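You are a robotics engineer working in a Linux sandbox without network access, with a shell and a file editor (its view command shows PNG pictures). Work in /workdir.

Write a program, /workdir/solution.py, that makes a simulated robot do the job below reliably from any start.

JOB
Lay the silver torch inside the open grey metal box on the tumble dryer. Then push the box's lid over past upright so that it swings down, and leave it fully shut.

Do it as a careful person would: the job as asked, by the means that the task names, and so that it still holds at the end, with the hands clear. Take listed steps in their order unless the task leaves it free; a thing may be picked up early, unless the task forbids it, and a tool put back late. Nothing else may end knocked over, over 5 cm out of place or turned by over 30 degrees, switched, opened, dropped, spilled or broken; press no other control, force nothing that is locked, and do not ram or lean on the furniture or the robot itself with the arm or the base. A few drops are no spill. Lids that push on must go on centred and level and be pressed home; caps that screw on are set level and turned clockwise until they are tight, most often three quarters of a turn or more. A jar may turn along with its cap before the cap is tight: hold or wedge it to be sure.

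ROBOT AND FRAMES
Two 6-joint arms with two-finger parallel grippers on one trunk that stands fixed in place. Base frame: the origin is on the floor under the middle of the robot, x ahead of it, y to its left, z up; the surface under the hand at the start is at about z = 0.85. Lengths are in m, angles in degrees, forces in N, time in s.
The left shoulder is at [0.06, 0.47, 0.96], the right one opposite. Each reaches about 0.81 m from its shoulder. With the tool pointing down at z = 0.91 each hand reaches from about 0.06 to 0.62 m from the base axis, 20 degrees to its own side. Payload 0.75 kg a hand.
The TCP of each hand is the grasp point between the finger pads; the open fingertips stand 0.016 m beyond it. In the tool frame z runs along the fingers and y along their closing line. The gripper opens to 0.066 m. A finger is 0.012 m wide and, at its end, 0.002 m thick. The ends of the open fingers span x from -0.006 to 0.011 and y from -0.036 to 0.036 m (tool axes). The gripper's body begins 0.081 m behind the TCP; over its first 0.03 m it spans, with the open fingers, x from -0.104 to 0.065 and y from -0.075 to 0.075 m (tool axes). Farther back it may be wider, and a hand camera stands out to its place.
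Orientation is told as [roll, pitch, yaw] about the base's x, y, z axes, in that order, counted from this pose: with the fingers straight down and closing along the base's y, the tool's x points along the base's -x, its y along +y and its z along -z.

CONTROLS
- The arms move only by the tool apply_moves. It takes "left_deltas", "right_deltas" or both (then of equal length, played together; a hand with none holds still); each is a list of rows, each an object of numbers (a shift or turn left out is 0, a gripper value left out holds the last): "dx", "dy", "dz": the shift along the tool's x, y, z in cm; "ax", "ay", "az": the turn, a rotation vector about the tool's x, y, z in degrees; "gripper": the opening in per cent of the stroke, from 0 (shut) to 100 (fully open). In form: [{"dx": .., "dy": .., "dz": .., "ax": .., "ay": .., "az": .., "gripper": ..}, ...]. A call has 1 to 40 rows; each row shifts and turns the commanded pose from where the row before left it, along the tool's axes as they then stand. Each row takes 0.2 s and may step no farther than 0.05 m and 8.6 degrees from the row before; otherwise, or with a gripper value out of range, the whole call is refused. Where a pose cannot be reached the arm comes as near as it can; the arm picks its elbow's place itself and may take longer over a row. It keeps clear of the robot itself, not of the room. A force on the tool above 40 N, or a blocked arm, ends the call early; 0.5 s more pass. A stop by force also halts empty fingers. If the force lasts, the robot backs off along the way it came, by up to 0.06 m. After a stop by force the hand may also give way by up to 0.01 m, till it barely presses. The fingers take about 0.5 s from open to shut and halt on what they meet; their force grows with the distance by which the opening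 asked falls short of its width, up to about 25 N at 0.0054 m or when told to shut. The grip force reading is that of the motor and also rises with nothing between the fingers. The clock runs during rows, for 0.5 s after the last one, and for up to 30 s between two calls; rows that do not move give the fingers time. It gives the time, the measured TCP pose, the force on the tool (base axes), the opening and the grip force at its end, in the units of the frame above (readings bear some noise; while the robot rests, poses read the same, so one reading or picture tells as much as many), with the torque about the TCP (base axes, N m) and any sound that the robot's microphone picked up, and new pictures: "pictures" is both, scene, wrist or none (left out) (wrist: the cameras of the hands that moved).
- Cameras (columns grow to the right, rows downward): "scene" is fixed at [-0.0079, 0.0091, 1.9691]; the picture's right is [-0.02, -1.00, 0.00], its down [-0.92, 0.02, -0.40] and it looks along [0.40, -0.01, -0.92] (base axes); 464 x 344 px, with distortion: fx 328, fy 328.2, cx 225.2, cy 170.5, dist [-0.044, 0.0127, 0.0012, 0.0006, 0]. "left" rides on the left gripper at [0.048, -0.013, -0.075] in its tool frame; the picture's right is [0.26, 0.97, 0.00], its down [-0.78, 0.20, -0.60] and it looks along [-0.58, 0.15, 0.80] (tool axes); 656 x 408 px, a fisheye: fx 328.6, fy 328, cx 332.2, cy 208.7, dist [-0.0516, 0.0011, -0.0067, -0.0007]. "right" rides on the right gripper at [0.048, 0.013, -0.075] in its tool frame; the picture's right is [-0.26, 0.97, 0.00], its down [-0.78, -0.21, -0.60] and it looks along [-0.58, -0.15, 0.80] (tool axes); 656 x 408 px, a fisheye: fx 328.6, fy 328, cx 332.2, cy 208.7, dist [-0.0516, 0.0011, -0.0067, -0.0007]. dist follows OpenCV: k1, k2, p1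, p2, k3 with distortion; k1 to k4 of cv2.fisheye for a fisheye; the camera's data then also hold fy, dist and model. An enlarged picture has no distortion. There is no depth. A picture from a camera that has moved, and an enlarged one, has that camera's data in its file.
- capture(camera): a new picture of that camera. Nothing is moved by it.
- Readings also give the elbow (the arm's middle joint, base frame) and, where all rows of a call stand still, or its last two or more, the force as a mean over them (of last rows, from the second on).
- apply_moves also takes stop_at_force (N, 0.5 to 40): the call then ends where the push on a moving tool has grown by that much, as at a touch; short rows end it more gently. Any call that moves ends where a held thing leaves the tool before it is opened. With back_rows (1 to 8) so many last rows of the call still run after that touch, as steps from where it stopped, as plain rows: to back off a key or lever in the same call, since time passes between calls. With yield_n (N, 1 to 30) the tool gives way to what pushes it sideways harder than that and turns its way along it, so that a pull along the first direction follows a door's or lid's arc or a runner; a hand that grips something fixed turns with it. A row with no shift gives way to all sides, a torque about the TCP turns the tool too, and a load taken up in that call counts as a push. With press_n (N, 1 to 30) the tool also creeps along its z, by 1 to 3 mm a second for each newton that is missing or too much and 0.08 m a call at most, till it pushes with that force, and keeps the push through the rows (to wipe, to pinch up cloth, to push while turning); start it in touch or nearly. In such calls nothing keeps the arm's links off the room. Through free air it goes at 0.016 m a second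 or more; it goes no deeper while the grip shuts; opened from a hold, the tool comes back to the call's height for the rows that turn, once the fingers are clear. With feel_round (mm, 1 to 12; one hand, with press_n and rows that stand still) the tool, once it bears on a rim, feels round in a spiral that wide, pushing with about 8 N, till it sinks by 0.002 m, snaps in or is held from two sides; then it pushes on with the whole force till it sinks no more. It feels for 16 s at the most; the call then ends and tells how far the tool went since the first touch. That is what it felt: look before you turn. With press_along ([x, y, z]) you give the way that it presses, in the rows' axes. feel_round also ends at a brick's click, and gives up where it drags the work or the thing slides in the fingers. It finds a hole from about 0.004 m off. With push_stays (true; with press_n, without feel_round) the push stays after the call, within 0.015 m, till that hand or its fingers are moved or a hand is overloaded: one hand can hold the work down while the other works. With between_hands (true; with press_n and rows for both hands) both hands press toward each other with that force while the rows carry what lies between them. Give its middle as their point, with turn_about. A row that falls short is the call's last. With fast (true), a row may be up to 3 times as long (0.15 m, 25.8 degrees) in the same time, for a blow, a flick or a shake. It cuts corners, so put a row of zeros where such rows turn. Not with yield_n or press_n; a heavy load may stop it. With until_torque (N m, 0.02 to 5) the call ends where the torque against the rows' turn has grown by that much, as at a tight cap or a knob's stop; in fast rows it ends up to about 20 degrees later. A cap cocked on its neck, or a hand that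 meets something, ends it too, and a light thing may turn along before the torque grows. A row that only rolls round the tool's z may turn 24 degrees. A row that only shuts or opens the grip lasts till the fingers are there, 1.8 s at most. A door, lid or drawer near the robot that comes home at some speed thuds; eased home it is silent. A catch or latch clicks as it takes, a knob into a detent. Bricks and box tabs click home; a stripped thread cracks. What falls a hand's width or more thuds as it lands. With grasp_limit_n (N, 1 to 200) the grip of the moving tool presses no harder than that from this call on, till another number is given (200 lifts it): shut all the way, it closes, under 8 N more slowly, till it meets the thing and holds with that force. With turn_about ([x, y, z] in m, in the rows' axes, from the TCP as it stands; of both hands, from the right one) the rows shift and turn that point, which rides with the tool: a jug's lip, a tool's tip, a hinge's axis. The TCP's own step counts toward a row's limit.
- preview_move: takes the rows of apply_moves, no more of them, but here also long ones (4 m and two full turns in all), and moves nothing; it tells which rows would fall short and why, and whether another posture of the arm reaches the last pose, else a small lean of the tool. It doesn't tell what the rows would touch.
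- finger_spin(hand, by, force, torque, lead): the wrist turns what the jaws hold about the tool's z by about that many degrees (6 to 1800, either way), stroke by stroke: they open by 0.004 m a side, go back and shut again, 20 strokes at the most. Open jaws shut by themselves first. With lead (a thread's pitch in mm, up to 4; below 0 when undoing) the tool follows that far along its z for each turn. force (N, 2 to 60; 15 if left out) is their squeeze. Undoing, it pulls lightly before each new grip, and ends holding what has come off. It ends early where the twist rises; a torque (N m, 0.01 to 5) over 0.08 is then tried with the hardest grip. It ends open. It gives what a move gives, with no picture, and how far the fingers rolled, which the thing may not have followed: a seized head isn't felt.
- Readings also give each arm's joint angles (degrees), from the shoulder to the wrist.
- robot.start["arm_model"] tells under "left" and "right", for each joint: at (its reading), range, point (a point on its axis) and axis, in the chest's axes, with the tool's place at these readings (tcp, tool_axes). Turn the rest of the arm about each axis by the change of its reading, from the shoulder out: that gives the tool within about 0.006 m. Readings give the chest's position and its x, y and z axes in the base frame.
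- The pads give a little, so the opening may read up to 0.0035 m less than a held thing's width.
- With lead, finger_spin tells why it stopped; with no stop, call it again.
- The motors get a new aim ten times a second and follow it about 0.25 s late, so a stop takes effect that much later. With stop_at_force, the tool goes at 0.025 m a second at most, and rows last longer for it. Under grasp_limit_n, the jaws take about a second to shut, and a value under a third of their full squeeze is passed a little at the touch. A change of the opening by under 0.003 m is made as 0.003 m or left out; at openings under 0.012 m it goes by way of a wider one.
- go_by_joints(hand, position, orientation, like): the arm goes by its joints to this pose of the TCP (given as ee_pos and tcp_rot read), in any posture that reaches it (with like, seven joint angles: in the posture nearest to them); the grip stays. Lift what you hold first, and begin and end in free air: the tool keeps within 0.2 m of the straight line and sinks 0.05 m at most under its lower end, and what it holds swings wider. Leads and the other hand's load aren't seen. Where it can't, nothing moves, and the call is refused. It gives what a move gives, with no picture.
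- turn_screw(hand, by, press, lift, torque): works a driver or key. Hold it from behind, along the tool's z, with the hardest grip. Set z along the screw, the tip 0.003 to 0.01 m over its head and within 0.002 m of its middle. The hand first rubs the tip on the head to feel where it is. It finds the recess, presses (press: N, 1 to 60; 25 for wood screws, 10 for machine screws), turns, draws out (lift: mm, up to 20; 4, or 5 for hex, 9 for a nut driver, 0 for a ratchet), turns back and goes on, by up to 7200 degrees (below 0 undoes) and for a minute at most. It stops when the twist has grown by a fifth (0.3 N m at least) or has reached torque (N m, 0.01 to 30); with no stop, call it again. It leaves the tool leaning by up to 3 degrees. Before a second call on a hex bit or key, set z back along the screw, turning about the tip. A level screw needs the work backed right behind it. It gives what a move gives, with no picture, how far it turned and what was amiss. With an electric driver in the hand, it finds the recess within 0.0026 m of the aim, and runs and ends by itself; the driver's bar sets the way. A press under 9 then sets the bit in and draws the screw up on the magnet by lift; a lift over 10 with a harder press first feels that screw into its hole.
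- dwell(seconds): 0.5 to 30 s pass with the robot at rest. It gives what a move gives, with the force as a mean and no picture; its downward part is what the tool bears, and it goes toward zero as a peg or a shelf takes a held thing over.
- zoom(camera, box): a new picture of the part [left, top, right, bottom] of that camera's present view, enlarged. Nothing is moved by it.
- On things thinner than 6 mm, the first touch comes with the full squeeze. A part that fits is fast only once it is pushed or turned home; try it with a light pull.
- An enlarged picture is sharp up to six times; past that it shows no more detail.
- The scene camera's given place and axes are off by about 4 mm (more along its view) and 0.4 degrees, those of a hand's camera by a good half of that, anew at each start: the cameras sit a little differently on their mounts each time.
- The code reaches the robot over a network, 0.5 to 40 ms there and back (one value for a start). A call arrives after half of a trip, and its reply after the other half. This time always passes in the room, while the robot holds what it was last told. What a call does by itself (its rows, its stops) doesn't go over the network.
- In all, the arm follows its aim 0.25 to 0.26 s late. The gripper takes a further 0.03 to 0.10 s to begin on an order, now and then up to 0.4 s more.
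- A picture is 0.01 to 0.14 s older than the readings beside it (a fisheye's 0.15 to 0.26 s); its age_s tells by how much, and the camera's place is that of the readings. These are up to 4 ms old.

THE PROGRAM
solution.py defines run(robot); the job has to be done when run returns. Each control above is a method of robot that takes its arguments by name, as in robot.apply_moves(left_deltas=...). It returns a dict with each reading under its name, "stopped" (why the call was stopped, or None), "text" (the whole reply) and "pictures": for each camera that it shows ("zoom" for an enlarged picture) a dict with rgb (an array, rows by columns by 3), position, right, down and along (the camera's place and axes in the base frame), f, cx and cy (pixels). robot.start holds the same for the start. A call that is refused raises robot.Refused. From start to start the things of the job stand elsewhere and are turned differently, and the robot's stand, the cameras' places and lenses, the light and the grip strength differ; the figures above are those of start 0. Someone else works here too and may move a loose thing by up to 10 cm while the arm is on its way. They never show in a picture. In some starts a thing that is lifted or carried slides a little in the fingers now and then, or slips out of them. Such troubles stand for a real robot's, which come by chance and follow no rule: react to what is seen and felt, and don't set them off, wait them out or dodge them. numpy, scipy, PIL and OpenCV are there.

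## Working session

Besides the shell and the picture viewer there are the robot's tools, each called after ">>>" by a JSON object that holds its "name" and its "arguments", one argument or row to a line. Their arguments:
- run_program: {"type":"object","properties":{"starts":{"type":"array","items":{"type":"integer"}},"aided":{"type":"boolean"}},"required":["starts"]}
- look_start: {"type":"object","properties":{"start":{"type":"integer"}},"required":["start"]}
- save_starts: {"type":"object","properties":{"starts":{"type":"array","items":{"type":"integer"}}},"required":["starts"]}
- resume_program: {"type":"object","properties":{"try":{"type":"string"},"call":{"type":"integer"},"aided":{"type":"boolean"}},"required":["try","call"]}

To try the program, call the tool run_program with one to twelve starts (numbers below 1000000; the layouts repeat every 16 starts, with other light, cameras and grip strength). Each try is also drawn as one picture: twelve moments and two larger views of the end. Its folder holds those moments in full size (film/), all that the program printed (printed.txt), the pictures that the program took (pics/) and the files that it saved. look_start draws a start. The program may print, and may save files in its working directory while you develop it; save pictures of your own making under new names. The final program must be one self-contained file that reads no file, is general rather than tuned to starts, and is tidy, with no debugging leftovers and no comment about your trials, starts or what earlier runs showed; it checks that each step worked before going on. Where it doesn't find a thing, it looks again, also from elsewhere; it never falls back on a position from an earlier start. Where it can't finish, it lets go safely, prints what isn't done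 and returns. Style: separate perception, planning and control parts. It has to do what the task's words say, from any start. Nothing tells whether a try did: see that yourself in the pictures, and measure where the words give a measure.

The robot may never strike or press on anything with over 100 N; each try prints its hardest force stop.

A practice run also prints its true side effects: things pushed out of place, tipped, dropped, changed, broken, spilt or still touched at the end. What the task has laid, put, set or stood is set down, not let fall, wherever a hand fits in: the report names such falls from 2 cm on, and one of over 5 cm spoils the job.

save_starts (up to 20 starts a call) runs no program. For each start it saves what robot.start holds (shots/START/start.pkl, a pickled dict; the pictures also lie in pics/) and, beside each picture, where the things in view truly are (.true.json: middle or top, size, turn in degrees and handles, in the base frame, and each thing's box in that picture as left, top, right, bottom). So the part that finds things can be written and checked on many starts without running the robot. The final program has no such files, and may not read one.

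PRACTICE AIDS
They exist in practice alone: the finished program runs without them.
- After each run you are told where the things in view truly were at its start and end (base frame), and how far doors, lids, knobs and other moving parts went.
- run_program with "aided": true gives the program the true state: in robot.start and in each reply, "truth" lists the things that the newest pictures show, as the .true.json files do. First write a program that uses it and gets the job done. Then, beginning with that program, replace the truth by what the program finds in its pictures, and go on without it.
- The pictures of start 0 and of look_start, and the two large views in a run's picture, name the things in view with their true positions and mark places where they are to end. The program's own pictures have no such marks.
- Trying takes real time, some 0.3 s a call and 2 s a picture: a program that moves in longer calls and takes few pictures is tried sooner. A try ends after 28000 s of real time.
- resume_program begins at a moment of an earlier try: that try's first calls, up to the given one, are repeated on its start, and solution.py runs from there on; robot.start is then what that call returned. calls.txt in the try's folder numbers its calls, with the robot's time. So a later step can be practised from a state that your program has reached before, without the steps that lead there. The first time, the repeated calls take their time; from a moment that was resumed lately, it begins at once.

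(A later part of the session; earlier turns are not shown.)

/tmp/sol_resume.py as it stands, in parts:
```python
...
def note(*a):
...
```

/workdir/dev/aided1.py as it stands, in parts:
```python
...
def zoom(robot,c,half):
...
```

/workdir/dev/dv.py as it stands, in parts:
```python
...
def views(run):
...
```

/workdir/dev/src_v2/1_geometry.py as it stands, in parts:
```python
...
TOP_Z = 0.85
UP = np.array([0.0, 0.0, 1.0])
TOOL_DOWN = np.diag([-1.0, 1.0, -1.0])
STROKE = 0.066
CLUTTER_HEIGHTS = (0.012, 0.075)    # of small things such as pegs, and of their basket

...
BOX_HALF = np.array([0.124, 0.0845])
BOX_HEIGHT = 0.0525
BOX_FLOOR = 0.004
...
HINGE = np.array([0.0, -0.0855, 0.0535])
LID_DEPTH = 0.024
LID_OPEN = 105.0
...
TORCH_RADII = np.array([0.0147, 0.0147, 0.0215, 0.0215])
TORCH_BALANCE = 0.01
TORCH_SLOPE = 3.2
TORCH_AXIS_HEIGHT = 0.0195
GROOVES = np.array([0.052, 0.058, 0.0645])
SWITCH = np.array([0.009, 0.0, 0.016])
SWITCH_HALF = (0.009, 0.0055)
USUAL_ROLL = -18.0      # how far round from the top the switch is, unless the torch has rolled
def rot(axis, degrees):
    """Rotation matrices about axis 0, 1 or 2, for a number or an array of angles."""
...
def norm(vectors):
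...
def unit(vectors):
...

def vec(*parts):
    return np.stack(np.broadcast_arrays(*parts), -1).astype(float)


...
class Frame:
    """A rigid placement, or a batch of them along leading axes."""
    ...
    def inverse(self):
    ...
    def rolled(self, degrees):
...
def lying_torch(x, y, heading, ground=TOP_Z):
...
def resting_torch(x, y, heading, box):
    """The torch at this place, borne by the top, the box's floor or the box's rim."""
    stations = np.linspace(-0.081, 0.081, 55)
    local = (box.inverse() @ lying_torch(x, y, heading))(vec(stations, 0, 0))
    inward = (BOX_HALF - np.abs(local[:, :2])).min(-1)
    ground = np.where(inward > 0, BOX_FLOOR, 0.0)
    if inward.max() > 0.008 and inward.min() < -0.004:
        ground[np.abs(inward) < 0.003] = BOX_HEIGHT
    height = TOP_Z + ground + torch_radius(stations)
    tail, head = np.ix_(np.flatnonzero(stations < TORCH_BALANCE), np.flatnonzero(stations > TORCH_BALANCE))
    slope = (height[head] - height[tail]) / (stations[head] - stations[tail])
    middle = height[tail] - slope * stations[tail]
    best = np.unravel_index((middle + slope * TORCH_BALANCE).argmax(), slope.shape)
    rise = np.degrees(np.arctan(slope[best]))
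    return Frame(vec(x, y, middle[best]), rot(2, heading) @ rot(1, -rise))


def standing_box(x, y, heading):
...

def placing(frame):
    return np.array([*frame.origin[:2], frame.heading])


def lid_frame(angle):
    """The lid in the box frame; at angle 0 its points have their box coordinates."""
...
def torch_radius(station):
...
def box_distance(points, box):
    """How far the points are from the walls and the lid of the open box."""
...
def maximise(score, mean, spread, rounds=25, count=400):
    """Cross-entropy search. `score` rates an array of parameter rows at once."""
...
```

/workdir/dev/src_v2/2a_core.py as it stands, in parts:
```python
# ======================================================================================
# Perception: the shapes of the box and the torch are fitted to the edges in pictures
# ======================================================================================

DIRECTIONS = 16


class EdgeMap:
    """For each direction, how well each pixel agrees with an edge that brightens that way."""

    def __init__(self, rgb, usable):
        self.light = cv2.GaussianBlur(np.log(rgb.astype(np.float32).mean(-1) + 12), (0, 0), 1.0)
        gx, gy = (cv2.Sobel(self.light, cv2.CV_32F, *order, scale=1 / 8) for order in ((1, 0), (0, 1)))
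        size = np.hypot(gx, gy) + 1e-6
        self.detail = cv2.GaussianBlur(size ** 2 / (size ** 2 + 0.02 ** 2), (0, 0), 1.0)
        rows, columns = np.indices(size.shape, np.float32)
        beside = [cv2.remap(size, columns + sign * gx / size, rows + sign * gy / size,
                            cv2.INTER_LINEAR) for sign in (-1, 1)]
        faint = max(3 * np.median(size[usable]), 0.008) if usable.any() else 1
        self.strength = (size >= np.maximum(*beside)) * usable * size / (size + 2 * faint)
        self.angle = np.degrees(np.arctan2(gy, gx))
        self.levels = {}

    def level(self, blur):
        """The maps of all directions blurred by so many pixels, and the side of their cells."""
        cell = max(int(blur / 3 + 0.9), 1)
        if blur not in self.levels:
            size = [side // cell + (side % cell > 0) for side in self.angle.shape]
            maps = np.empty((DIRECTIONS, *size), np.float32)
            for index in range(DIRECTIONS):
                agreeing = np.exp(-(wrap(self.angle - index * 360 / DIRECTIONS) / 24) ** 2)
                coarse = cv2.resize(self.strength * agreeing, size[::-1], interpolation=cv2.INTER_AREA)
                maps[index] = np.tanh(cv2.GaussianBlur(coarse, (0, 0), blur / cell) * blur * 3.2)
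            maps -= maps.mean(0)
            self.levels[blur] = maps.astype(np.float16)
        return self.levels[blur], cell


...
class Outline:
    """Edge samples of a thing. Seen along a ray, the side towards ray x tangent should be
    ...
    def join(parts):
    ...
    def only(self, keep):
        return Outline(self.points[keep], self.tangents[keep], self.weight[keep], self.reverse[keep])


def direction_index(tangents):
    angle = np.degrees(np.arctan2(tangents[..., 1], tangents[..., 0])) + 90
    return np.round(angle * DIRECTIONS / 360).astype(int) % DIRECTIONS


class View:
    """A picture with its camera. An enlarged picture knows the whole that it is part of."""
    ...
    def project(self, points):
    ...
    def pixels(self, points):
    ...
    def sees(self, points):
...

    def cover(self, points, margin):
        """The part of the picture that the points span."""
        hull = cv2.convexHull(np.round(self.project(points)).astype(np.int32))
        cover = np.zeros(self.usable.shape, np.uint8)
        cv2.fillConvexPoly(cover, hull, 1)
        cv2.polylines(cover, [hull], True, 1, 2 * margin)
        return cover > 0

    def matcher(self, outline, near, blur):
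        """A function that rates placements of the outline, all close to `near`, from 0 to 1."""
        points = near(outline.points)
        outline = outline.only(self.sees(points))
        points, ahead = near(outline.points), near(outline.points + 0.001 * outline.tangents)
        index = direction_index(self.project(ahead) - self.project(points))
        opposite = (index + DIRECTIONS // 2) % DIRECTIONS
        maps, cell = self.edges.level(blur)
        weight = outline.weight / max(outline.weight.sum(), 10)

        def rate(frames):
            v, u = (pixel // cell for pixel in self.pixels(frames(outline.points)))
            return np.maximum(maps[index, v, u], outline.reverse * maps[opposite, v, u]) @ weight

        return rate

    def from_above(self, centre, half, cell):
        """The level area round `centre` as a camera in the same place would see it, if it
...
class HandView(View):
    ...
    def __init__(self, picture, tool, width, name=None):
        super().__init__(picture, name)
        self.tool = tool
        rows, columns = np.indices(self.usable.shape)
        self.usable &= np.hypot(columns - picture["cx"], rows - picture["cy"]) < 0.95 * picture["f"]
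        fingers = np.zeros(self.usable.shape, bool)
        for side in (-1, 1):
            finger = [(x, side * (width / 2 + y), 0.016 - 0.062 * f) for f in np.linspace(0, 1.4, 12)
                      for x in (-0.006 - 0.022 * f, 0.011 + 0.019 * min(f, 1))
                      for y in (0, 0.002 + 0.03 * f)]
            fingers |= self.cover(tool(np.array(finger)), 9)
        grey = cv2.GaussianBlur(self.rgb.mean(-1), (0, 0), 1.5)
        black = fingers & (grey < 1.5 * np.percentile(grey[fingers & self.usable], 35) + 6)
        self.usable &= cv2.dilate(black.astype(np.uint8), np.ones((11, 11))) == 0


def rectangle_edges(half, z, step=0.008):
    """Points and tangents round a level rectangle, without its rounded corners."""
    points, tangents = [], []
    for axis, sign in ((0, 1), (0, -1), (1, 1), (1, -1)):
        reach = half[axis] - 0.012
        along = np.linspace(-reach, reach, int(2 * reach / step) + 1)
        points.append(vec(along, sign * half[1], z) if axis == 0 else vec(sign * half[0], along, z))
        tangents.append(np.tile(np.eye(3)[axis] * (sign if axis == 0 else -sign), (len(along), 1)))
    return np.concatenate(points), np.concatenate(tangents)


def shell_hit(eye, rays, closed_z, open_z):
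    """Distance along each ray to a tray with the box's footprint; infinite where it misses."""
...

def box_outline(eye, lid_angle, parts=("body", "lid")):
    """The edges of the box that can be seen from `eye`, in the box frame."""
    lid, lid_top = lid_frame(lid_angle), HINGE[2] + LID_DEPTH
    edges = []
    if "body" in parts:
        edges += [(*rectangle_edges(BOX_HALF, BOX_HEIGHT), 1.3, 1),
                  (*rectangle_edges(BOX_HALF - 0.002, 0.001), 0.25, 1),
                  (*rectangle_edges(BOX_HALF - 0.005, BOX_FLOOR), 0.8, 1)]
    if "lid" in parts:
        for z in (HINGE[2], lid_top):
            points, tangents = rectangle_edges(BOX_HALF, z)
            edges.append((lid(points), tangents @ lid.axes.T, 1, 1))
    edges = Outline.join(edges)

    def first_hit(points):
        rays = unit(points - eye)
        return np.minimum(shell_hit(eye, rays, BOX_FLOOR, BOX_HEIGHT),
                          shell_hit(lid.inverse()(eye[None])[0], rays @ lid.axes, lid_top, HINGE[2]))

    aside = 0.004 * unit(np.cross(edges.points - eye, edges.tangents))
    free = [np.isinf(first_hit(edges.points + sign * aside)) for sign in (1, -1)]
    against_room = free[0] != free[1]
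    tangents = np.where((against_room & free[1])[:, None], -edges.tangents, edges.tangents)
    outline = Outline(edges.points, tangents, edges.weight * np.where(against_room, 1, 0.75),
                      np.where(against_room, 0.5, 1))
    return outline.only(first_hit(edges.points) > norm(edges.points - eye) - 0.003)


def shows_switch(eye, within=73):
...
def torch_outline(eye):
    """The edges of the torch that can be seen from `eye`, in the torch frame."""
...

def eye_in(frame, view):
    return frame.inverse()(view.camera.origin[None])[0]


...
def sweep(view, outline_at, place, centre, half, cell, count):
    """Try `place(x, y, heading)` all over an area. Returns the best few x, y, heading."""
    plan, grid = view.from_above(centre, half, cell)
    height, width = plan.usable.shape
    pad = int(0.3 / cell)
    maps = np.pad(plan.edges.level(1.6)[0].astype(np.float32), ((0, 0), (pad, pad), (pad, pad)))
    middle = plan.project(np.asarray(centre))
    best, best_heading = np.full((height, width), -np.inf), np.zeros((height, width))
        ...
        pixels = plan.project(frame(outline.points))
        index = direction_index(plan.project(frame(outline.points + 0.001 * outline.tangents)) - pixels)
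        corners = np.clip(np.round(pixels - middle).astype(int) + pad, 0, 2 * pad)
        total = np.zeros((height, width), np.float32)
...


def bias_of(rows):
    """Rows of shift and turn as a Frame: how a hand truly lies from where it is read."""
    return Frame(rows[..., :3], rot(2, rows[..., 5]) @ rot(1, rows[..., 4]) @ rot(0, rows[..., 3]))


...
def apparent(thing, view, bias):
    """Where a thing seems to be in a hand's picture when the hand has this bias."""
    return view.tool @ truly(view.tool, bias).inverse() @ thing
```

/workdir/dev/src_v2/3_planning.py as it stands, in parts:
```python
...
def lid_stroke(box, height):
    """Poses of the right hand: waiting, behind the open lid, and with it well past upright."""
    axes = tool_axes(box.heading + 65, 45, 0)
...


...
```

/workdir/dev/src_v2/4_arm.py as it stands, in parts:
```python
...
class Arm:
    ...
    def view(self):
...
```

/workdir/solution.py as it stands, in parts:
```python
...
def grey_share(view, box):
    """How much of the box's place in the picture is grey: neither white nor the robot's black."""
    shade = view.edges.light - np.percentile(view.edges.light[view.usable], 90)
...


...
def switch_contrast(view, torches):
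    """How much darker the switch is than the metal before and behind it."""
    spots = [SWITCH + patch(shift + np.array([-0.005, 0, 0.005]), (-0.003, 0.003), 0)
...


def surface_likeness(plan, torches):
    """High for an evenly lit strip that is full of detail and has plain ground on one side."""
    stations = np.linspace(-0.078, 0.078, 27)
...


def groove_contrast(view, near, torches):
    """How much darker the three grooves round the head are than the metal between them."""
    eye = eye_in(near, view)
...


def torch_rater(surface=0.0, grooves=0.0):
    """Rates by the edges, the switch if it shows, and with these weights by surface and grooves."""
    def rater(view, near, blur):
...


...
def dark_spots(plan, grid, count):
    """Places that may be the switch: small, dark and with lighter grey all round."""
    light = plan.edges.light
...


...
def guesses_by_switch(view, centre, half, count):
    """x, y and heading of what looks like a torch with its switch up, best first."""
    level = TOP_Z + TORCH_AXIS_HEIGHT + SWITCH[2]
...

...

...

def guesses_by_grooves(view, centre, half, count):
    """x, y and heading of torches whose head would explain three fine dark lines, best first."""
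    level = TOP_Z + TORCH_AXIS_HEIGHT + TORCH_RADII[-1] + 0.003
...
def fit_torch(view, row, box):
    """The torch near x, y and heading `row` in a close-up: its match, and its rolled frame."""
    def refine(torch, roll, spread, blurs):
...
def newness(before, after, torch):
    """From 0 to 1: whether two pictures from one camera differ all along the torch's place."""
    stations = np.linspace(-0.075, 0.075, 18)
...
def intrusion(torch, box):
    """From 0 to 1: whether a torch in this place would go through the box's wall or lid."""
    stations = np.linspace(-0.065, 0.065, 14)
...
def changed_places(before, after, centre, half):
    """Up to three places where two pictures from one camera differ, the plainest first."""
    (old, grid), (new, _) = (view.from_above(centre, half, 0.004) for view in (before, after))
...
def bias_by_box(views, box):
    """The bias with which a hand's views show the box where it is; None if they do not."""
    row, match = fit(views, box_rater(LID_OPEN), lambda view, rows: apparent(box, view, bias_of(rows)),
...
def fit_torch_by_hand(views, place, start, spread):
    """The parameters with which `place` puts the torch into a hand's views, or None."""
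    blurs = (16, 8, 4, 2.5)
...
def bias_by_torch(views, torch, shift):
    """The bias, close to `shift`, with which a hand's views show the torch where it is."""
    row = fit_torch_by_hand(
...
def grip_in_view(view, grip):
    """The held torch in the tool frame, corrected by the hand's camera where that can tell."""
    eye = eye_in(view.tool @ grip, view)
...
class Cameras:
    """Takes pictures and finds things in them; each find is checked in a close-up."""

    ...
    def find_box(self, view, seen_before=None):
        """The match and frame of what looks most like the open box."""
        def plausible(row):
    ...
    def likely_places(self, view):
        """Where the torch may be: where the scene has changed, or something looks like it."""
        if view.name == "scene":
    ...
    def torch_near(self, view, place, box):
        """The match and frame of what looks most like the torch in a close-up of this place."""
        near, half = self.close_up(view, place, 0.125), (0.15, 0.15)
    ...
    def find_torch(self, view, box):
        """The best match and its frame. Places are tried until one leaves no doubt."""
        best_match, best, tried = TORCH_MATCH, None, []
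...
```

```bash
cd /workdir/dev && python - <<'E'
import re
def sub(path, pairs):
    s = open(path).read()
    for a, b in pairs:
        assert s.count(a) == 1, (path, a, s.count(a))
        s = s.replace(a, b)
    open(path, 'w').write(s)

sub('src/1_geometry.py', [
("""    tail, head = np.ix_(np.flatnonzero(stations < TORCH_BALANCE), np.flatnonzero(stations > TORCH_BALANCE))
""", """    behind = stations < TORCH_BALANCE
    tail, head = np.ix_(np.flatnonzero(behind), np.flatnonzero(~behind))
"""),
("""def vec(*parts):
""", """def vec(*parts):
    \"\"\"Vectors from their components, which may be numbers or arrays.\"\"\"
"""),
("""def placing(frame):
""", """def placing(frame):
    \"\"\"The x, y and heading of a frame.\"\"\"
"""),
("STROKE = 0.066\n", "STROKE = 0.066                      # the gripper's widest opening\n"),
("CLUTTER_HEIGHTS = (0.012, 0.075)    # of small things such as pegs, and of their basket",
 "CLUTTER_HEIGHTS = (0.012, 0.075)    # of small things such as pegs, and of a basket"),
("""TORCH_BALANCE = 0.01
TORCH_SLOPE = 3.2
""", """TORCH_BALANCE = 0.01    # station of its centre of mass
TORCH_SLOPE = 3.2       # how its axis rises to the head on level ground
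"""),
("GROOVES = np.array([0.052, 0.058, 0.0645])\n", "GROOVES = np.array([0.052, 0.058, 0.0645])      # stations of the rings round its head\n"),
])

sub('src/2a_core.py', [
("""DIRECTIONS = 16

""", """DIRECTIONS = 16
WORK_CENTRE = np.array([0.52, 0.12, TOP_Z])     # the part of the top that is searched
WORK_HALF = np.array([0.32, 0.48])
BIAS_SPREAD = (0.008, 0.008, 0.008, 3, 3, 3)    # how far a hand may be from where it is read

# The least matches that count as having found a thing
BOX_MATCH = 0.22
GREY_SHARE = 0.7
OPEN_LID_MATCH = 0.28
TORCH_MATCH = 0.7
SURE_TORCH_MATCH = 0.9
HAND_BOX_MATCH = 0.28
HAND_TORCH_MATCH = 0.28


# ---- Pictures ------------------------------------------------------------------------
"""),
("""        gx, gy = (cv2.Sobel(self.light, cv2.CV_32F, *order, scale=1 / 8) for order in ((1, 0), (0, 1)))
""", """        gx = cv2.Sobel(self.light, cv2.CV_32F, 1, 0, scale=1 / 8)
        gy = cv2.Sobel(self.light, cv2.CV_32F, 0, 1, scale=1 / 8)
"""),
("""                coarse = cv2.resize(self.strength * agreeing, size[::-1], interpolation=cv2.INTER_AREA)
""", """                coarse = cv2.resize(self.strength * agreeing, size[::-1],
                                    interpolation=cv2.INTER_AREA)
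"""),
("""        return Outline(self.points[keep], self.tangents[keep], self.weight[keep], self.reverse[keep])
""", """        return Outline(self.points[keep], self.tangents[keep],
                       self.weight[keep], self.reverse[keep])
"""),
("""def direction_index(tangents):
    angle = np.degrees(np.arctan2(tangents[..., 1], tangents[..., 0])) + 90
    return np.round(angle * DIRECTIONS / 360).astype(int) % DIRECTIONS


""", ""),
("""    def cover(self, points, margin):
""", """    def directions(self, outline, frame):
        \"\"\"Which of the edge map's directions each sample of the placed outline has.\"\"\"
        step = (self.project(frame(outline.points + 0.001 * outline.tangents))
                - self.project(frame(outline.points)))
        angle = np.degrees(np.arctan2(step[..., 1], step[..., 0])) + 90
        return np.round(angle * DIRECTIONS / 360).astype(int) % DIRECTIONS

    def cover(self, points, margin):
"""),
("""        points = near(outline.points)
        outline = outline.only(self.sees(points))
        points, ahead = near(outline.points), near(outline.points + 0.001 * outline.tangents)
        index = direction_index(self.project(ahead) - self.project(points))
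""", """        outline = outline.only(self.sees(near(outline.points)))
        index = self.directions(outline, near)
"""),
("""        self.usable &= np.hypot(columns - picture["cx"], rows - picture["cy"]) < 0.95 * picture["f"]
""", """        off_centre = np.hypot(columns - picture["cx"], rows - picture["cy"])
        self.usable &= off_centre < 0.95 * picture["f"]
"""),
("""            finger = [(x, side * (width / 2 + y), 0.016 - 0.062 * f) for f in np.linspace(0, 1.4, 12)
""", """            finger = [(x, side * (width / 2 + y), 0.016 - 0.062 * f)
                      for f in np.linspace(0, 1.4, 12)
"""),
("""def rectangle_edges(half, z, step=0.008):
""", """# ---- How the things look -------------------------------------------------------------

def rectangle_edges(half, z):
"""),
("int(2 * reach / step) + 1", "int(2 * reach / 0.008) + 1"),
("""def box_outline(eye, lid_angle, parts=("body", "lid")):
    \"\"\"The edges of the box that can be seen from `eye`, in the box frame.\"\"\"
    lid, lid_top = lid_frame(lid_angle), HINGE[2] + LID_DEPTH
    edges = []
    if "body" in parts:
        edges += [(*rectangle_edges(BOX_HALF, BOX_HEIGHT), 1.3, 1),
                  (*rectangle_edges(BOX_HALF - 0.002, 0.001), 0.25, 1),
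                  (*rectangle_edges(BOX_HALF - 0.005, BOX_FLOOR), 0.8, 1)]
    if "lid" in parts:
        for z in (HINGE[2], lid_top):
            points, tangents = rectangle_edges(BOX_HALF, z)
            edges.append((lid(points), tangents @ lid.axes.T, 1, 1))
    edges = Outline.join(edges)

    def first_hit(points):
        rays = unit(points - eye)
        return np.minimum(shell_hit(eye, rays, BOX_FLOOR, BOX_HEIGHT),
                          shell_hit(lid.inverse()(eye[None])[0], rays @ lid.axes, lid_top, HINGE[2]))
""", """def box_outline(eye, lid_only=False):
    \"\"\"The edges of the open box that can be seen from `eye`, in the box frame.\"\"\"
    lid, lid_top = lid_frame(LID_OPEN), HINGE[2] + LID_DEPTH
    eye_in_lid = lid.inverse()(eye[None])[0]
    parts = [] if lid_only else [(*rectangle_edges(BOX_HALF, BOX_HEIGHT), 1.3, 1),
                                 (*rectangle_edges(BOX_HALF - 0.002, 0.001), 0.25, 1),
                                 (*rectangle_edges(BOX_HALF - 0.005, BOX_FLOOR), 0.8, 1)]
    for z in (HINGE[2], lid_top):
        points, tangents = rectangle_edges(BOX_HALF, z)
        parts.append((lid(points), tangents @ lid.axes.T, 1, 1))
    edges = Outline.join(parts)

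    def first_hit(points):
        rays = unit(points - eye)
        return np.minimum(shell_hit(eye, rays, BOX_FLOOR, BOX_HEIGHT),
                          shell_hit(eye_in_lid, rays @ lid.axes, lid_top, HINGE[2]))
"""),
("""        index = direction_index(plan.project(frame(outline.points + 0.001 * outline.tangents)) - pixels)
""", """        index = plan.directions(outline, frame)
"""),
])
E
sed -n 170,330p src/2a_core.py | head -5; grep -n "box_outline\|box_rater" src/*.py *.py | grep -v "^t[0-9]" | cut -c1-160; cat replay.py
```

```text
        off_centre = np.hypot(columns - picture["cx"], rows - picture["cy"])
        self.usable &= off_centre < 0.95 * picture["f"]
        fingers = np.zeros(self.usable.shape, bool)
        for side in (-1, 1):
            finger = [(x, side * (width / 2 + y), 0.016 - 0.062 * f)
src/2a_core.py:209:def box_outline(eye, lid_only=False):
src/2b_find.py:1:def box_rater(lid_angle, parts=("body", "lid")):
src/2b_find.py:3:        box_outline(eye_in(near, view), lid_angle, parts), near, blur)
src/2b_find.py:9:    cover = view.cover(box(box_outline(eye_in(box, view), LID_OPEN).points), 1) & view.usable
src/2b_find.py:155:    row, match = fit([view], box_rater(LID_OPEN), lambda _, rows: standing_box(*rows.T),
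src/2c_cameras.py:24:    row, match = fit(views, box_rater(LID_OPEN), lambda view, rows: apparent(box, view, bias_of(rows)),
src/2c_cameras.py:84:        guesses = sweep(view, lambda eye: box_outline(eye, LID_OPEN), standing_box,
src/2c_cameras.py:133:        _, match = fit([view], box_rater(LID_OPEN, ("lid",)), lambda _, rows: standing_box(*rows.T),
import sys,glob,resource,time,pickle
for f in sorted(glob.glob('/workdir/dev/src/*.py')): exec(open(f).read())
L=pickle.load(open(f'/workdir/runs/{sys.argv[1]}/log.pkl','rb'))[:int(sys.argv[2])]
def rss(): return resource.getrusage(resource.RUSAGE_SELF).ru_maxrss//1024
def note(*a): print("   ",*[np.round(x,3) if isinstance(x,(float,np.ndarray)) else x for x in a])
class R:
    start=L[0][2]; i=0; t=time.process_time()
    class Refused(Exception): pass
    def __getattr__(s,n):
        def g(**k):
            R.i+=1
            if R.i>=len(L) or L[R.i][0]!=n: print('end',R.i,n); sys.exit()
            t=time.process_time()
            if t-R.t>0.5: print(R.i,n,'cpu %.1f'%(t-R.t),'peak',rss())
            R.t=t
            return L[R.i][2]
        return g
print('base',rss()); run(R())
```

```bash
cd /workdir/dev && python - <<'E'
s = open('src/2a_core.py').read()
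cut = s.index('def eye_in(frame, view):')
open('src/2a_core.py', 'w').write(s[:cut])
E
cat > src/2b_find.py <<'E'
# ---- Fitting shapes to pictures ------------------------------------------------------

def eye_in(frame, view):
    """The camera's place in the frame's coordinates."""
    return frame.inverse()(view.camera.origin[None])[0]


def fit(views, rater, place, start, spread, blurs, prior=0.0):
    """Search, coarse to fine, for the parameters with which `place(view, rows)` makes a thing
    match the views. Returns them and the worst match. `rater(view, near, blur)` gives the
    function that rates placements; `prior` is the cost of straying by one `spread`."""
    start, spread = np.asarray(start, float), np.asarray(spread, float)
    row = start
    for blur in blurs:
        rates = [rater(view, place(view, row), blur) for view in views]

        def matches(rows):
            return [rate(place(view, rows)) for view, rate in zip(views, rates)]

        def score(rows):
            return np.mean(matches(rows), 0) - prior * (((rows - start) / spread) ** 2).sum(-1)

        row, _ = maximise(score, row, spread * max(blur / blurs[0], 0.25), 14, 50 * len(start) + 50)
    return row, float(min(matches(row)))


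def peaks(values, grid, apart, count):
    """The indices of the highest values whose places in the grid lie so far apart."""
    values = values.copy()
    for _ in range(count):
        at = np.unravel_index(values.argmax(), values.shape)
        yield at
        values[norm(grid - grid[at]) < apart] = -np.inf


def colourful(view):
    light = np.log(cv2.GaussianBlur(view.rgb.astype(np.float32), (0, 0), 1.0) + 10)
    tint = light - light.mean(-1, keepdims=True)
    return np.ptp(tint - np.median(tint[view.usable], 0), axis=-1) > 0.55


# ---- Finding the box -----------------------------------------------------------------

def box_rater(lid_only=False):
    def rater(view, near, blur):
        return view.matcher(box_outline(eye_in(near, view), lid_only), near, blur)
    return rater


def box_at(_, rows):
    return standing_box(*rows.T)


def box_guesses(view, count):
    """Try the box's outline all over the top. Returns the best few x, y and heading."""
    centre, cell, pad = WORK_CENTRE + BOX_HEIGHT * UP, 0.005, 60
    plan, grid = view.from_above(centre, WORK_HALF, cell)
    height, width = plan.usable.shape
    maps = np.pad(plan.edges.level(1.6)[0].astype(np.float32), ((0, 0), (pad, pad), (pad, pad)))
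    best, best_heading = np.full((height, width), -np.inf), np.zeros((height, width))
    for heading in range(-180, 180, 5):
        box = standing_box(*centre[:2], heading)
        outline = box_outline(eye_in(box, plan)).only(slice(None, None, 2))
        offsets = plan.project(box(outline.points)) - plan.project(centre)
        corners = np.clip(np.round(offsets).astype(int) + pad, 0, 2 * pad)
        total = np.zeros((height, width), np.float32)
        for (u, v), index, weight, reverse in zip(corners, plan.directions(outline, box),
                                                  outline.weight, outline.reverse):
            window = maps[:, v:v + height, u:u + width]
            opposite = window[(index + DIRECTIONS // 2) % DIRECTIONS]
            total += float(weight) * np.maximum(window[index], float(reverse) * opposite)
        total /= outline.weight.sum()
        best_heading[total > best] = heading
        best = np.maximum(best, total)
    return [np.array([*grid[at][:2], best_heading[at]]) for at in peaks(best, grid, 0.025, count)]


def grey_share(view, box):
    """How much of the box's place in the picture is grey: neither white nor the robot's black."""
    shade = view.edges.light - np.percentile(view.edges.light[view.usable], 90)
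    cover = view.cover(box(box_outline(eye_in(box, view)).points), 1) & view.usable
    return (cover & (shade > -1.35) & (shade < -0.25)).sum() / max(cover.sum(), 1)


def fit_box(view, row):
    """The box near x, y and heading `row`: its match, and its own x, y and heading."""
    row, match = fit([view], box_rater(), box_at, row, (0.01, 0.01, 2), (2.0, 1.2))
    return match, row


def same_place(box, other):
    corners = vec(*np.array([BOX_HALF, -BOX_HALF]).T, 0)
    return norm(box(corners) - other(corners)).max() < 0.009


# ---- Finding the torch ---------------------------------------------------------------

def patch(stations, offsets):
    """Points of the torch frame's level plane: at each station, the offsets across it."""
    return vec(np.reshape(stations, (-1, 1)), offsets, 0).reshape(-1, 3)


def switch_contrast(view, torches):
    """How much darker the switch is than the metal before and behind it."""
    spots = [SWITCH + patch(shift + np.array([-0.005, 0, 0.005]), (-0.003, 0.003))
             for shift in (0, -0.019, 0.019)]
    light = [view.edges.light[view.pixels(torches(spot))].mean(-1) for spot in spots]
    return np.clip(np.minimum(light[1], light[2]) - light[0], 0, 0.4)


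def surface_likeness(plan, torches):
    """High for an evenly lit strip that is full of detail and has plain ground on one side."""
    stations = np.linspace(-0.078, 0.078, 27)
    radii = torch_radius(stations)[:, None]
    body, *sides = (plan.pixels(torches(patch(stations, offsets)))
                    for offsets in (radii * (-0.6, -0.2, 0.2, 0.6),
                                    radii + (0.01, 0.018, 0.026), -radii - (0.01, 0.018, 0.026)))
    detail, light = plan.edges.detail[body], plan.edges.light[body]
    thirds = detail.reshape(*detail.shape[:-1], 3, -1).mean(-1)
    uneven = np.abs(light - np.median(light, -1, keepdims=True)).mean(-1)
    beside = [plan.edges.detail[side].mean(-1) for side in sides]
    return 1.4 * thirds.min(-1) - np.minimum(*beside) - 2.2 * uneven


def groove_contrast(view, near, torches):
    """How much darker the three grooves round the head are than the metal between them."""
    eye = eye_in(near, view)
    facing = np.degrees(np.arctan2(-eye[1], eye[2]))
    arc = rot(0, facing + np.linspace(-60, 60, 13)) @ (TORCH_RADII[-1] * UP)
    stations = GROOVES[:, None, None] + np.array([[0], [-0.003], [0.003]])
    points = (vec(stations, 0, 0) + arc).reshape(-1, 3)
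    light = view.edges.light[view.pixels(torches(points))]
    light = light.reshape(*light.shape[:-1], 3, 3, -1).mean(-1)
    return np.clip(light[..., 1:].min(-1) - light[..., 0], -0.1, 0.1).sum(-1)


def torch_rater(surface=0.0, grooves=0.0):
    """Rates by the edges, the switch if it shows, and with these weights by surface and grooves."""
    def rater(view, near, blur):
        eye = eye_in(near, view)
        edges = view.matcher(torch_outline(eye), near, blur)
        return lambda torches: (edges(torches)
                                + (shows_switch(eye) and 0.75 * switch_contrast(view, torches))
                                + (surface and surface * surface_likeness(view, torches))
                                + (grooves and grooves * groove_contrast(view, near, torches)))
    return rater


def dark_spots(plan, grid, count):
    """Places that may be the switch: small, dark and with lighter grey all round."""
    light = plan.edges.light
    reach = round(0.015 / norm(grid[0, 0] - grid[0, 1]))
    around = []
    for angle in np.radians(np.arange(0, 360, 30)):
        ray = np.zeros((2 * reach + 1,) * 2, np.uint8)
        end = reach + np.round(reach * np.array([np.cos(angle), np.sin(angle)])).astype(int)
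        around.append(cv2.dilate(light, cv2.line(ray, (reach, reach), tuple(end), 1)))
    depth = cv2.GaussianBlur(np.sort(around, 0)[:4].mean(0) - light, (0, 0), 2.0)
    depth *= plan.usable & (cv2.blur(colourful(plan).astype(np.float32), (reach, reach)) < 0.3)
    return [grid[at] for at in peaks(depth, grid, 0.015, count)]


def guesses_by_switch(view, centre, half, count):
    """x, y and heading of what looks like a torch with its switch up, best first."""
    level = TOP_Z + TORCH_AXIS_HEIGHT + SWITCH[2]
    plan, grid = view.from_above((*centre[:2], level), half, 0.0015)
    if not plan.usable.any():
        return []

    def place(_, rows):
        return lying_torch(*rows.T).rolled(USUAL_ROLL)

    headings, starts = np.arange(-180, 180, 4.0), []
    for spot in dark_spots(plan, grid, 60):
        middles = spot - rot(2, headings) @ rot(0, USUAL_ROLL) @ SWITCH
        rows = np.column_stack([middles[:, :2], headings])
        torches = place(plan, rows)
        likeness = surface_likeness(plan, torches) + switch_contrast(plan, torches)
        starts.append((likeness.max(), rows[likeness.argmax() - np.array([0, len(rows) // 2])]))
    starts.sort(key=lambda start: -start[0])
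    found = [fit([plan], torch_rater(surface=1), place, row, (0.002, 0.002, 4), (1.5,))
             for _, both_ways in starts[:count] for row in both_ways]
    return [row for row, _ in sorted(found, key=lambda result: -result[1])]


def guesses_by_grooves(view, centre, half, count):
    """x, y and heading of torches whose head would explain three fine dark lines, best first."""
    level = TOP_Z + TORCH_AXIS_HEIGHT + TORCH_RADII[-1] + 0.003
    plan, grid = view.from_above((*centre[:2], level), half, 0.001)
    rows, columns = np.indices(plan.usable.shape, np.float32)

    def shifted(image, direction, offsets):
        return [cv2.remap(image, columns - float(offset * direction[1]),
                          rows - float(offset * direction[0]), cv2.INTER_LINEAR)
                for offset in offsets]

    headings, depths = np.arange(0, 180, 7.5), []
    for along, across, _ in np.swapaxes(rot(2, headings), -1, -2):
        band = np.mean(shifted(plan.edges.light, across, range(-8, 9, 2)), 0)
        valley = np.min(shifted(band, along, (-3, 3)), 0) - band
        depths.append(np.min(shifted(valley, along, (-6.25, 0, 6.25)), 0) * plan.usable)
    depths = np.array([cv2.GaussianBlur(np.clip(depth, 0, 0.06), (0, 0), 5) for depth in depths])
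    return [np.array([*(grid[peak] - GROOVES[1] * rot(2, heading)[:, 0])[:2], heading])
            for peak in peaks(depths.max(0), grid, 0.04, count)
            for heading in headings[depths[:, peak[0], peak[1]].argmax()] - np.array([0, 180])]


def changed_places(before, after):
    """Up to three places where two pictures from one camera differ, the plainest first."""
    centre = WORK_CENTRE + TORCH_AXIS_HEIGHT * UP
    (old, grid), (new, _) = (view.from_above(centre, WORK_HALF, 0.004) for view in (before, after))
    change = new.edges.light - old.edges.light
    change = np.clip(np.abs(change - np.median(change)) - 0.03, 0, 0.15) * new.usable
    change = cv2.GaussianBlur(change.astype(np.float32), (0, 0), 8)
    return [grid[at] for at in peaks(change, grid, 0.1, 3) if change[at] > 0.008]


def fit_torch(view, row, box):
    """The torch near x, y and heading `row` in a close-up: its match, and its rolled frame."""
    def refine(torch, roll, spread, blurs):
        head = lying_torch(*placing(torch)) @ Frame(vec(GROOVES[1], 0, 0), np.eye(3))
        lift = head.inverse() @ resting_torch(*placing(torch), box)

        def place(_, rows):
            x, y, turn, more_roll = rows.T
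            return (head @ Frame(vec(x, y, 0), rot(2, turn)) @ lift).rolled(roll + more_roll)

        change, match = fit([view], torch_rater(0.5, 1), place, np.zeros(4), spread, blurs, 0.002)
        return match, place(view, change)

    _, rough = refine(lying_torch(*row), 180, (0.003, 0.005, 6, 0.1), (2.5, 1.5))
    rolls = np.arange(-100, 100, 2)
    contrast = switch_contrast(view, resting_torch(*placing(rough), box).rolled(rolls))
    likely_roll = rolls[contrast > 0.9 * contrast.max()].mean() if contrast.max() > 0.15 else 180
    return refine(rough, likely_roll, (0.002, 0.003, 2, 10), (1.5,))


def newness(before, after, torch):
    """From 0 to 1: whether two pictures from one camera differ all along the torch's place."""
    stations = np.linspace(-0.075, 0.075, 18)
    body = torch.rolled(-torch.roll)(
        patch(stations, torch_radius(stations)[:, None] * (-0.6, 0, 0.6)))
    change = after.edges.light - before.edges.light
    differs = np.abs(change[after.pixels(body)] - np.median(change)) > 0.08
    return min(differs.reshape(3, -1).mean(-1).min() / 0.4, 1)


def intrusion(torch, box):
    """From 0 to 1: whether a torch in this place would go through the box's wall or lid."""
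    stations = np.linspace(-0.065, 0.065, 14)
    depth = (torch_radius(stations) - box_distance(torch(vec(stations, 0, 0)), box)).max()
    return np.clip(depth / 0.005 - 1, 0, 1)


# ---- Finding what is in the way ------------------------------------------------------

def find_clutter(view, torch):
    """Upright cylinders (x, y, radius, height) that cover the coloured things near the torch."""
    cell = 0.003
    plan, grid = view.from_above(WORK_CENTRE + CLUTTER_HEIGHTS[1] * UP, WORK_HALF, cell)
    lit = plan.rgb.max(-1) > 0.45 * np.percentile(plan.rgb.max(-1), 75)
    blobs = (colourful(plan) & plan.usable).astype(np.uint8)
    contours, _ = cv2.findContours(blobs, cv2.RETR_EXTERNAL, cv2.CHAIN_APPROX_NONE)
    cv2.drawContours(blobs, contours, -1, 1, -1)
    eye, found = view.camera.origin, []
    for _ in range(60):
        inward = cv2.distanceTransform(blobs | ~plan.usable, cv2.DIST_L2, 5) * blobs * cell
        at = np.unravel_index(inward.argmax(), inward.shape)
        radius = inward[at]
        if radius < 0.004:
            break
        disc = norm(grid - grid[at]) < 1.1 * radius + 0.006
        blobs[disc] = 0
        height, near = (CLUTTER_HEIGHTS[1], 0.2) if radius > 0.035 else (CLUTTER_HEIGHTS[0], 0.08)
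        place = eye + (grid[at] - eye) * (eye[2] - TOP_Z - height) / (eye[2] - grid[at][2])
        if lit[disc].mean() > 0.5 and norm(place[:2] - torch.origin[:2]) < radius + near:
            found.append((*place[:2], radius, height))
    return found


E
cat > src/2c_cameras.py <<'E'
# ---- Placing the hand against the things ---------------------------------------------

def bias_of(rows):
    """Rows of shift and turn as a Frame: how a hand truly lies from where it is read."""
    return Frame(rows[..., :3], rot(2, rows[..., 5]) @ rot(1, rows[..., 4]) @ rot(0, rows[..., 3]))


def truly(tool, bias):
    return Frame(tool.origin + bias.origin, bias.axes @ tool.axes)


def as_read(tool, bias):
    return Frame(tool.origin - bias.origin, bias.axes.T @ tool.axes)


def apparent(thing, view, bias):
    """Where a thing seems to be in a hand's picture when the hand has this bias."""
    return view.tool @ truly(view.tool, bias).inverse() @ thing


def bias_by_box(views, box):
    """The bias with which a hand's views show the box where it is; None if they do not."""
    row, match = fit(views, box_rater(), lambda view, rows: apparent(box, view, bias_of(rows)),
                     np.zeros(6), BIAS_SPREAD, (14, 7, 3.5, 2), prior=0.003)
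    note("bias", match, row * (1000, 1000, 1000, 1, 1, 1))
    return bias_of(row) if match > HAND_BOX_MATCH else None


def fit_torch_by_hand(views, place, start, spread):
    """The parameters with which `place` puts the torch into a hand's views, or None."""
    blurs = (16, 8, 4, 2.5)
    fits = [fit(views, torch_rater(grooves=0.5), place, start, spread, blurs[first:], prior=0.003)
            for first in range(3)]
    row, match = max(fits, key=lambda result: result[1])
    switch_in_sight = all(shows_switch(eye_in(place(view, row), view), 45) for view in views)
    note("by hand", len(row), match, switch_in_sight, row * ([1000] * 3 + [1] * (len(row) - 3)))
    return row if match > HAND_TORCH_MATCH + 0.22 * switch_in_sight else None


def bias_by_torch(views, torch, shift):
    """The bias, close to `shift`, with which a hand's views show the torch where it is."""
    row = fit_torch_by_hand(
        views, lambda view, rows: apparent(torch.rolled(rows[..., 6]), view, bias_of(rows)),
        (*shift, 0, 0, 0, 0), (*BIAS_SPREAD, 10))
    return None if row is None else bias_of(row)


def grip_in_view(view, grip):
    """The held torch in the tool frame, corrected by the hand's camera where that can tell."""
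    eye = eye_in(view.tool @ grip, view)
    looks_into_head = norm(eye[1:]) - SWITCH[2] < 0.25 * (eye[0] - SWITCH[0])
    row = None if looks_into_head else fit_torch_by_hand(
        [view], lambda _, rows: view.tool @ grip @ bias_of(rows),
        np.zeros(6), (0.012, 0.002, 0.005, 12, 7, 2))
    return grip if row is None else grip @ bias_of(row)


# ---- Taking the pictures -------------------------------------------------------------

class Cameras:
    """Takes pictures and finds things in them; each find is checked in a close-up."""

    def __init__(self, robot):
        self.robot = robot
        self.first_scene = View(robot.start["pictures"]["scene"], "scene")

    def scene(self):
        return View(self.robot.capture(camera="scene")["pictures"]["scene"], "scene")

    def close_up(self, view, centre, radius):
        whole = view.whole or view
        reach = radius * whole.camera.axes[:, :2] @ (4 / 3, 1)
        size = np.array(whole.usable.shape[::-1])
        low = np.clip(whole.project(centre - reach), 0, size - 24)
        high = np.clip(whole.project(centre + reach), low + 24, size)
        reply = self.robot.zoom(camera=whole.name, box=[int(value) for value in (*low, *high)])
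        return View(reply["pictures"]["zoom"], whole.name, whole)

    def box_close_up(self, view, box):
        return self.close_up(view, box(np.array([[0, -0.04, 0.06]]))[0], 0.19)

    def find_box(self, view, seen_before):
        """The match and frame of what looks most like the open box."""
        def plausible(row):
            nearby = seen_before and norm(row[:2] - seen_before.origin[:2]) < 0.13
            return nearby or grey_share(view, standing_box(*row)) > GREY_SHARE

        guesses = list(filter(plausible, box_guesses(view, 10)))[:3]
        if seen_before:
            guesses.append(placing(seen_before))
        if not guesses:
            return 0.0, None
        _, row = max((fit_box(view, guess) for guess in guesses), key=lambda result: result[0])
        match, row = fit_box(self.box_close_up(view, standing_box(*row)), row)
        box = standing_box(*row)
        note("box", match, row)
        confirmed = seen_before and same_place(box, seen_before)
        return match + (0.06 if confirmed else 0), box

    def likely_places(self, view):
        """Where the torch may be: where the scene has changed, or something looks like it."""
        if view.name == "scene":
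            yield from changed_places(self.first_scene, view)
        for row in guesses_by_switch(view, WORK_CENTRE, WORK_HALF, 10)[:6]:
            yield lying_torch(*row).origin
        if view.whole or view.name != "scene":
            for row in guesses_by_grooves(view, WORK_CENTRE, WORK_HALF, 2):
                yield lying_torch(*row).origin

    def torch_near(self, view, place, box):
        """The match and frame of what looks most like the torch in a close-up of this place."""
        near, half = self.close_up(view, place, 0.125), (0.15, 0.15)
        guesses = guesses_by_grooves(near, place, half, 2)
        guesses += guesses_by_switch(near, place, half, 4)[:3]
        found = []
        for match, torch in (fit_torch(near, row, box) for row in guesses):
            new = newness(self.first_scene, near.whole, torch) if view.name == "scene" else 0
            found.append((match + 0.3 * (new - intrusion(torch, box)), torch))
        match, torch = max(found, key=lambda result: result[0]); note("torch", match, placing(torch), torch.roll, torch.origin[2], 'at', place)  #DEV
        return max(found, key=lambda result: result[0])

    def find_torch(self, view, box):
        """The best match and its frame. Places are tried until one leaves no doubt."""
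        best_match, best, tried = TORCH_MATCH, None, []
        for place in self.likely_places(view):
            while all(norm(place - other) > 0.05 for other in tried):
                tried.append(place)
                match, torch = self.torch_near(view, place, box)
                if match > best_match:
                    best_match, best, place = match, torch, torch.origin
            if best_match > SURE_TORCH_MATCH:
                break
        return best_match, best

    def torch_shows_in(self, box):
        return self.torch_near(self.scene(), box.origin, box)[0] > SURE_TORCH_MATCH

    def lid_is_open(self, box):
        _, match = fit([self.box_close_up(self.scene(), box)], box_rater(lid_only=True), box_at,
                       placing(box), (0.004, 0.004, 0.5), (1.5,))
        note("open lid", match)
        return match > OPEN_LID_MATCH


E
```

```text
(no output)
```

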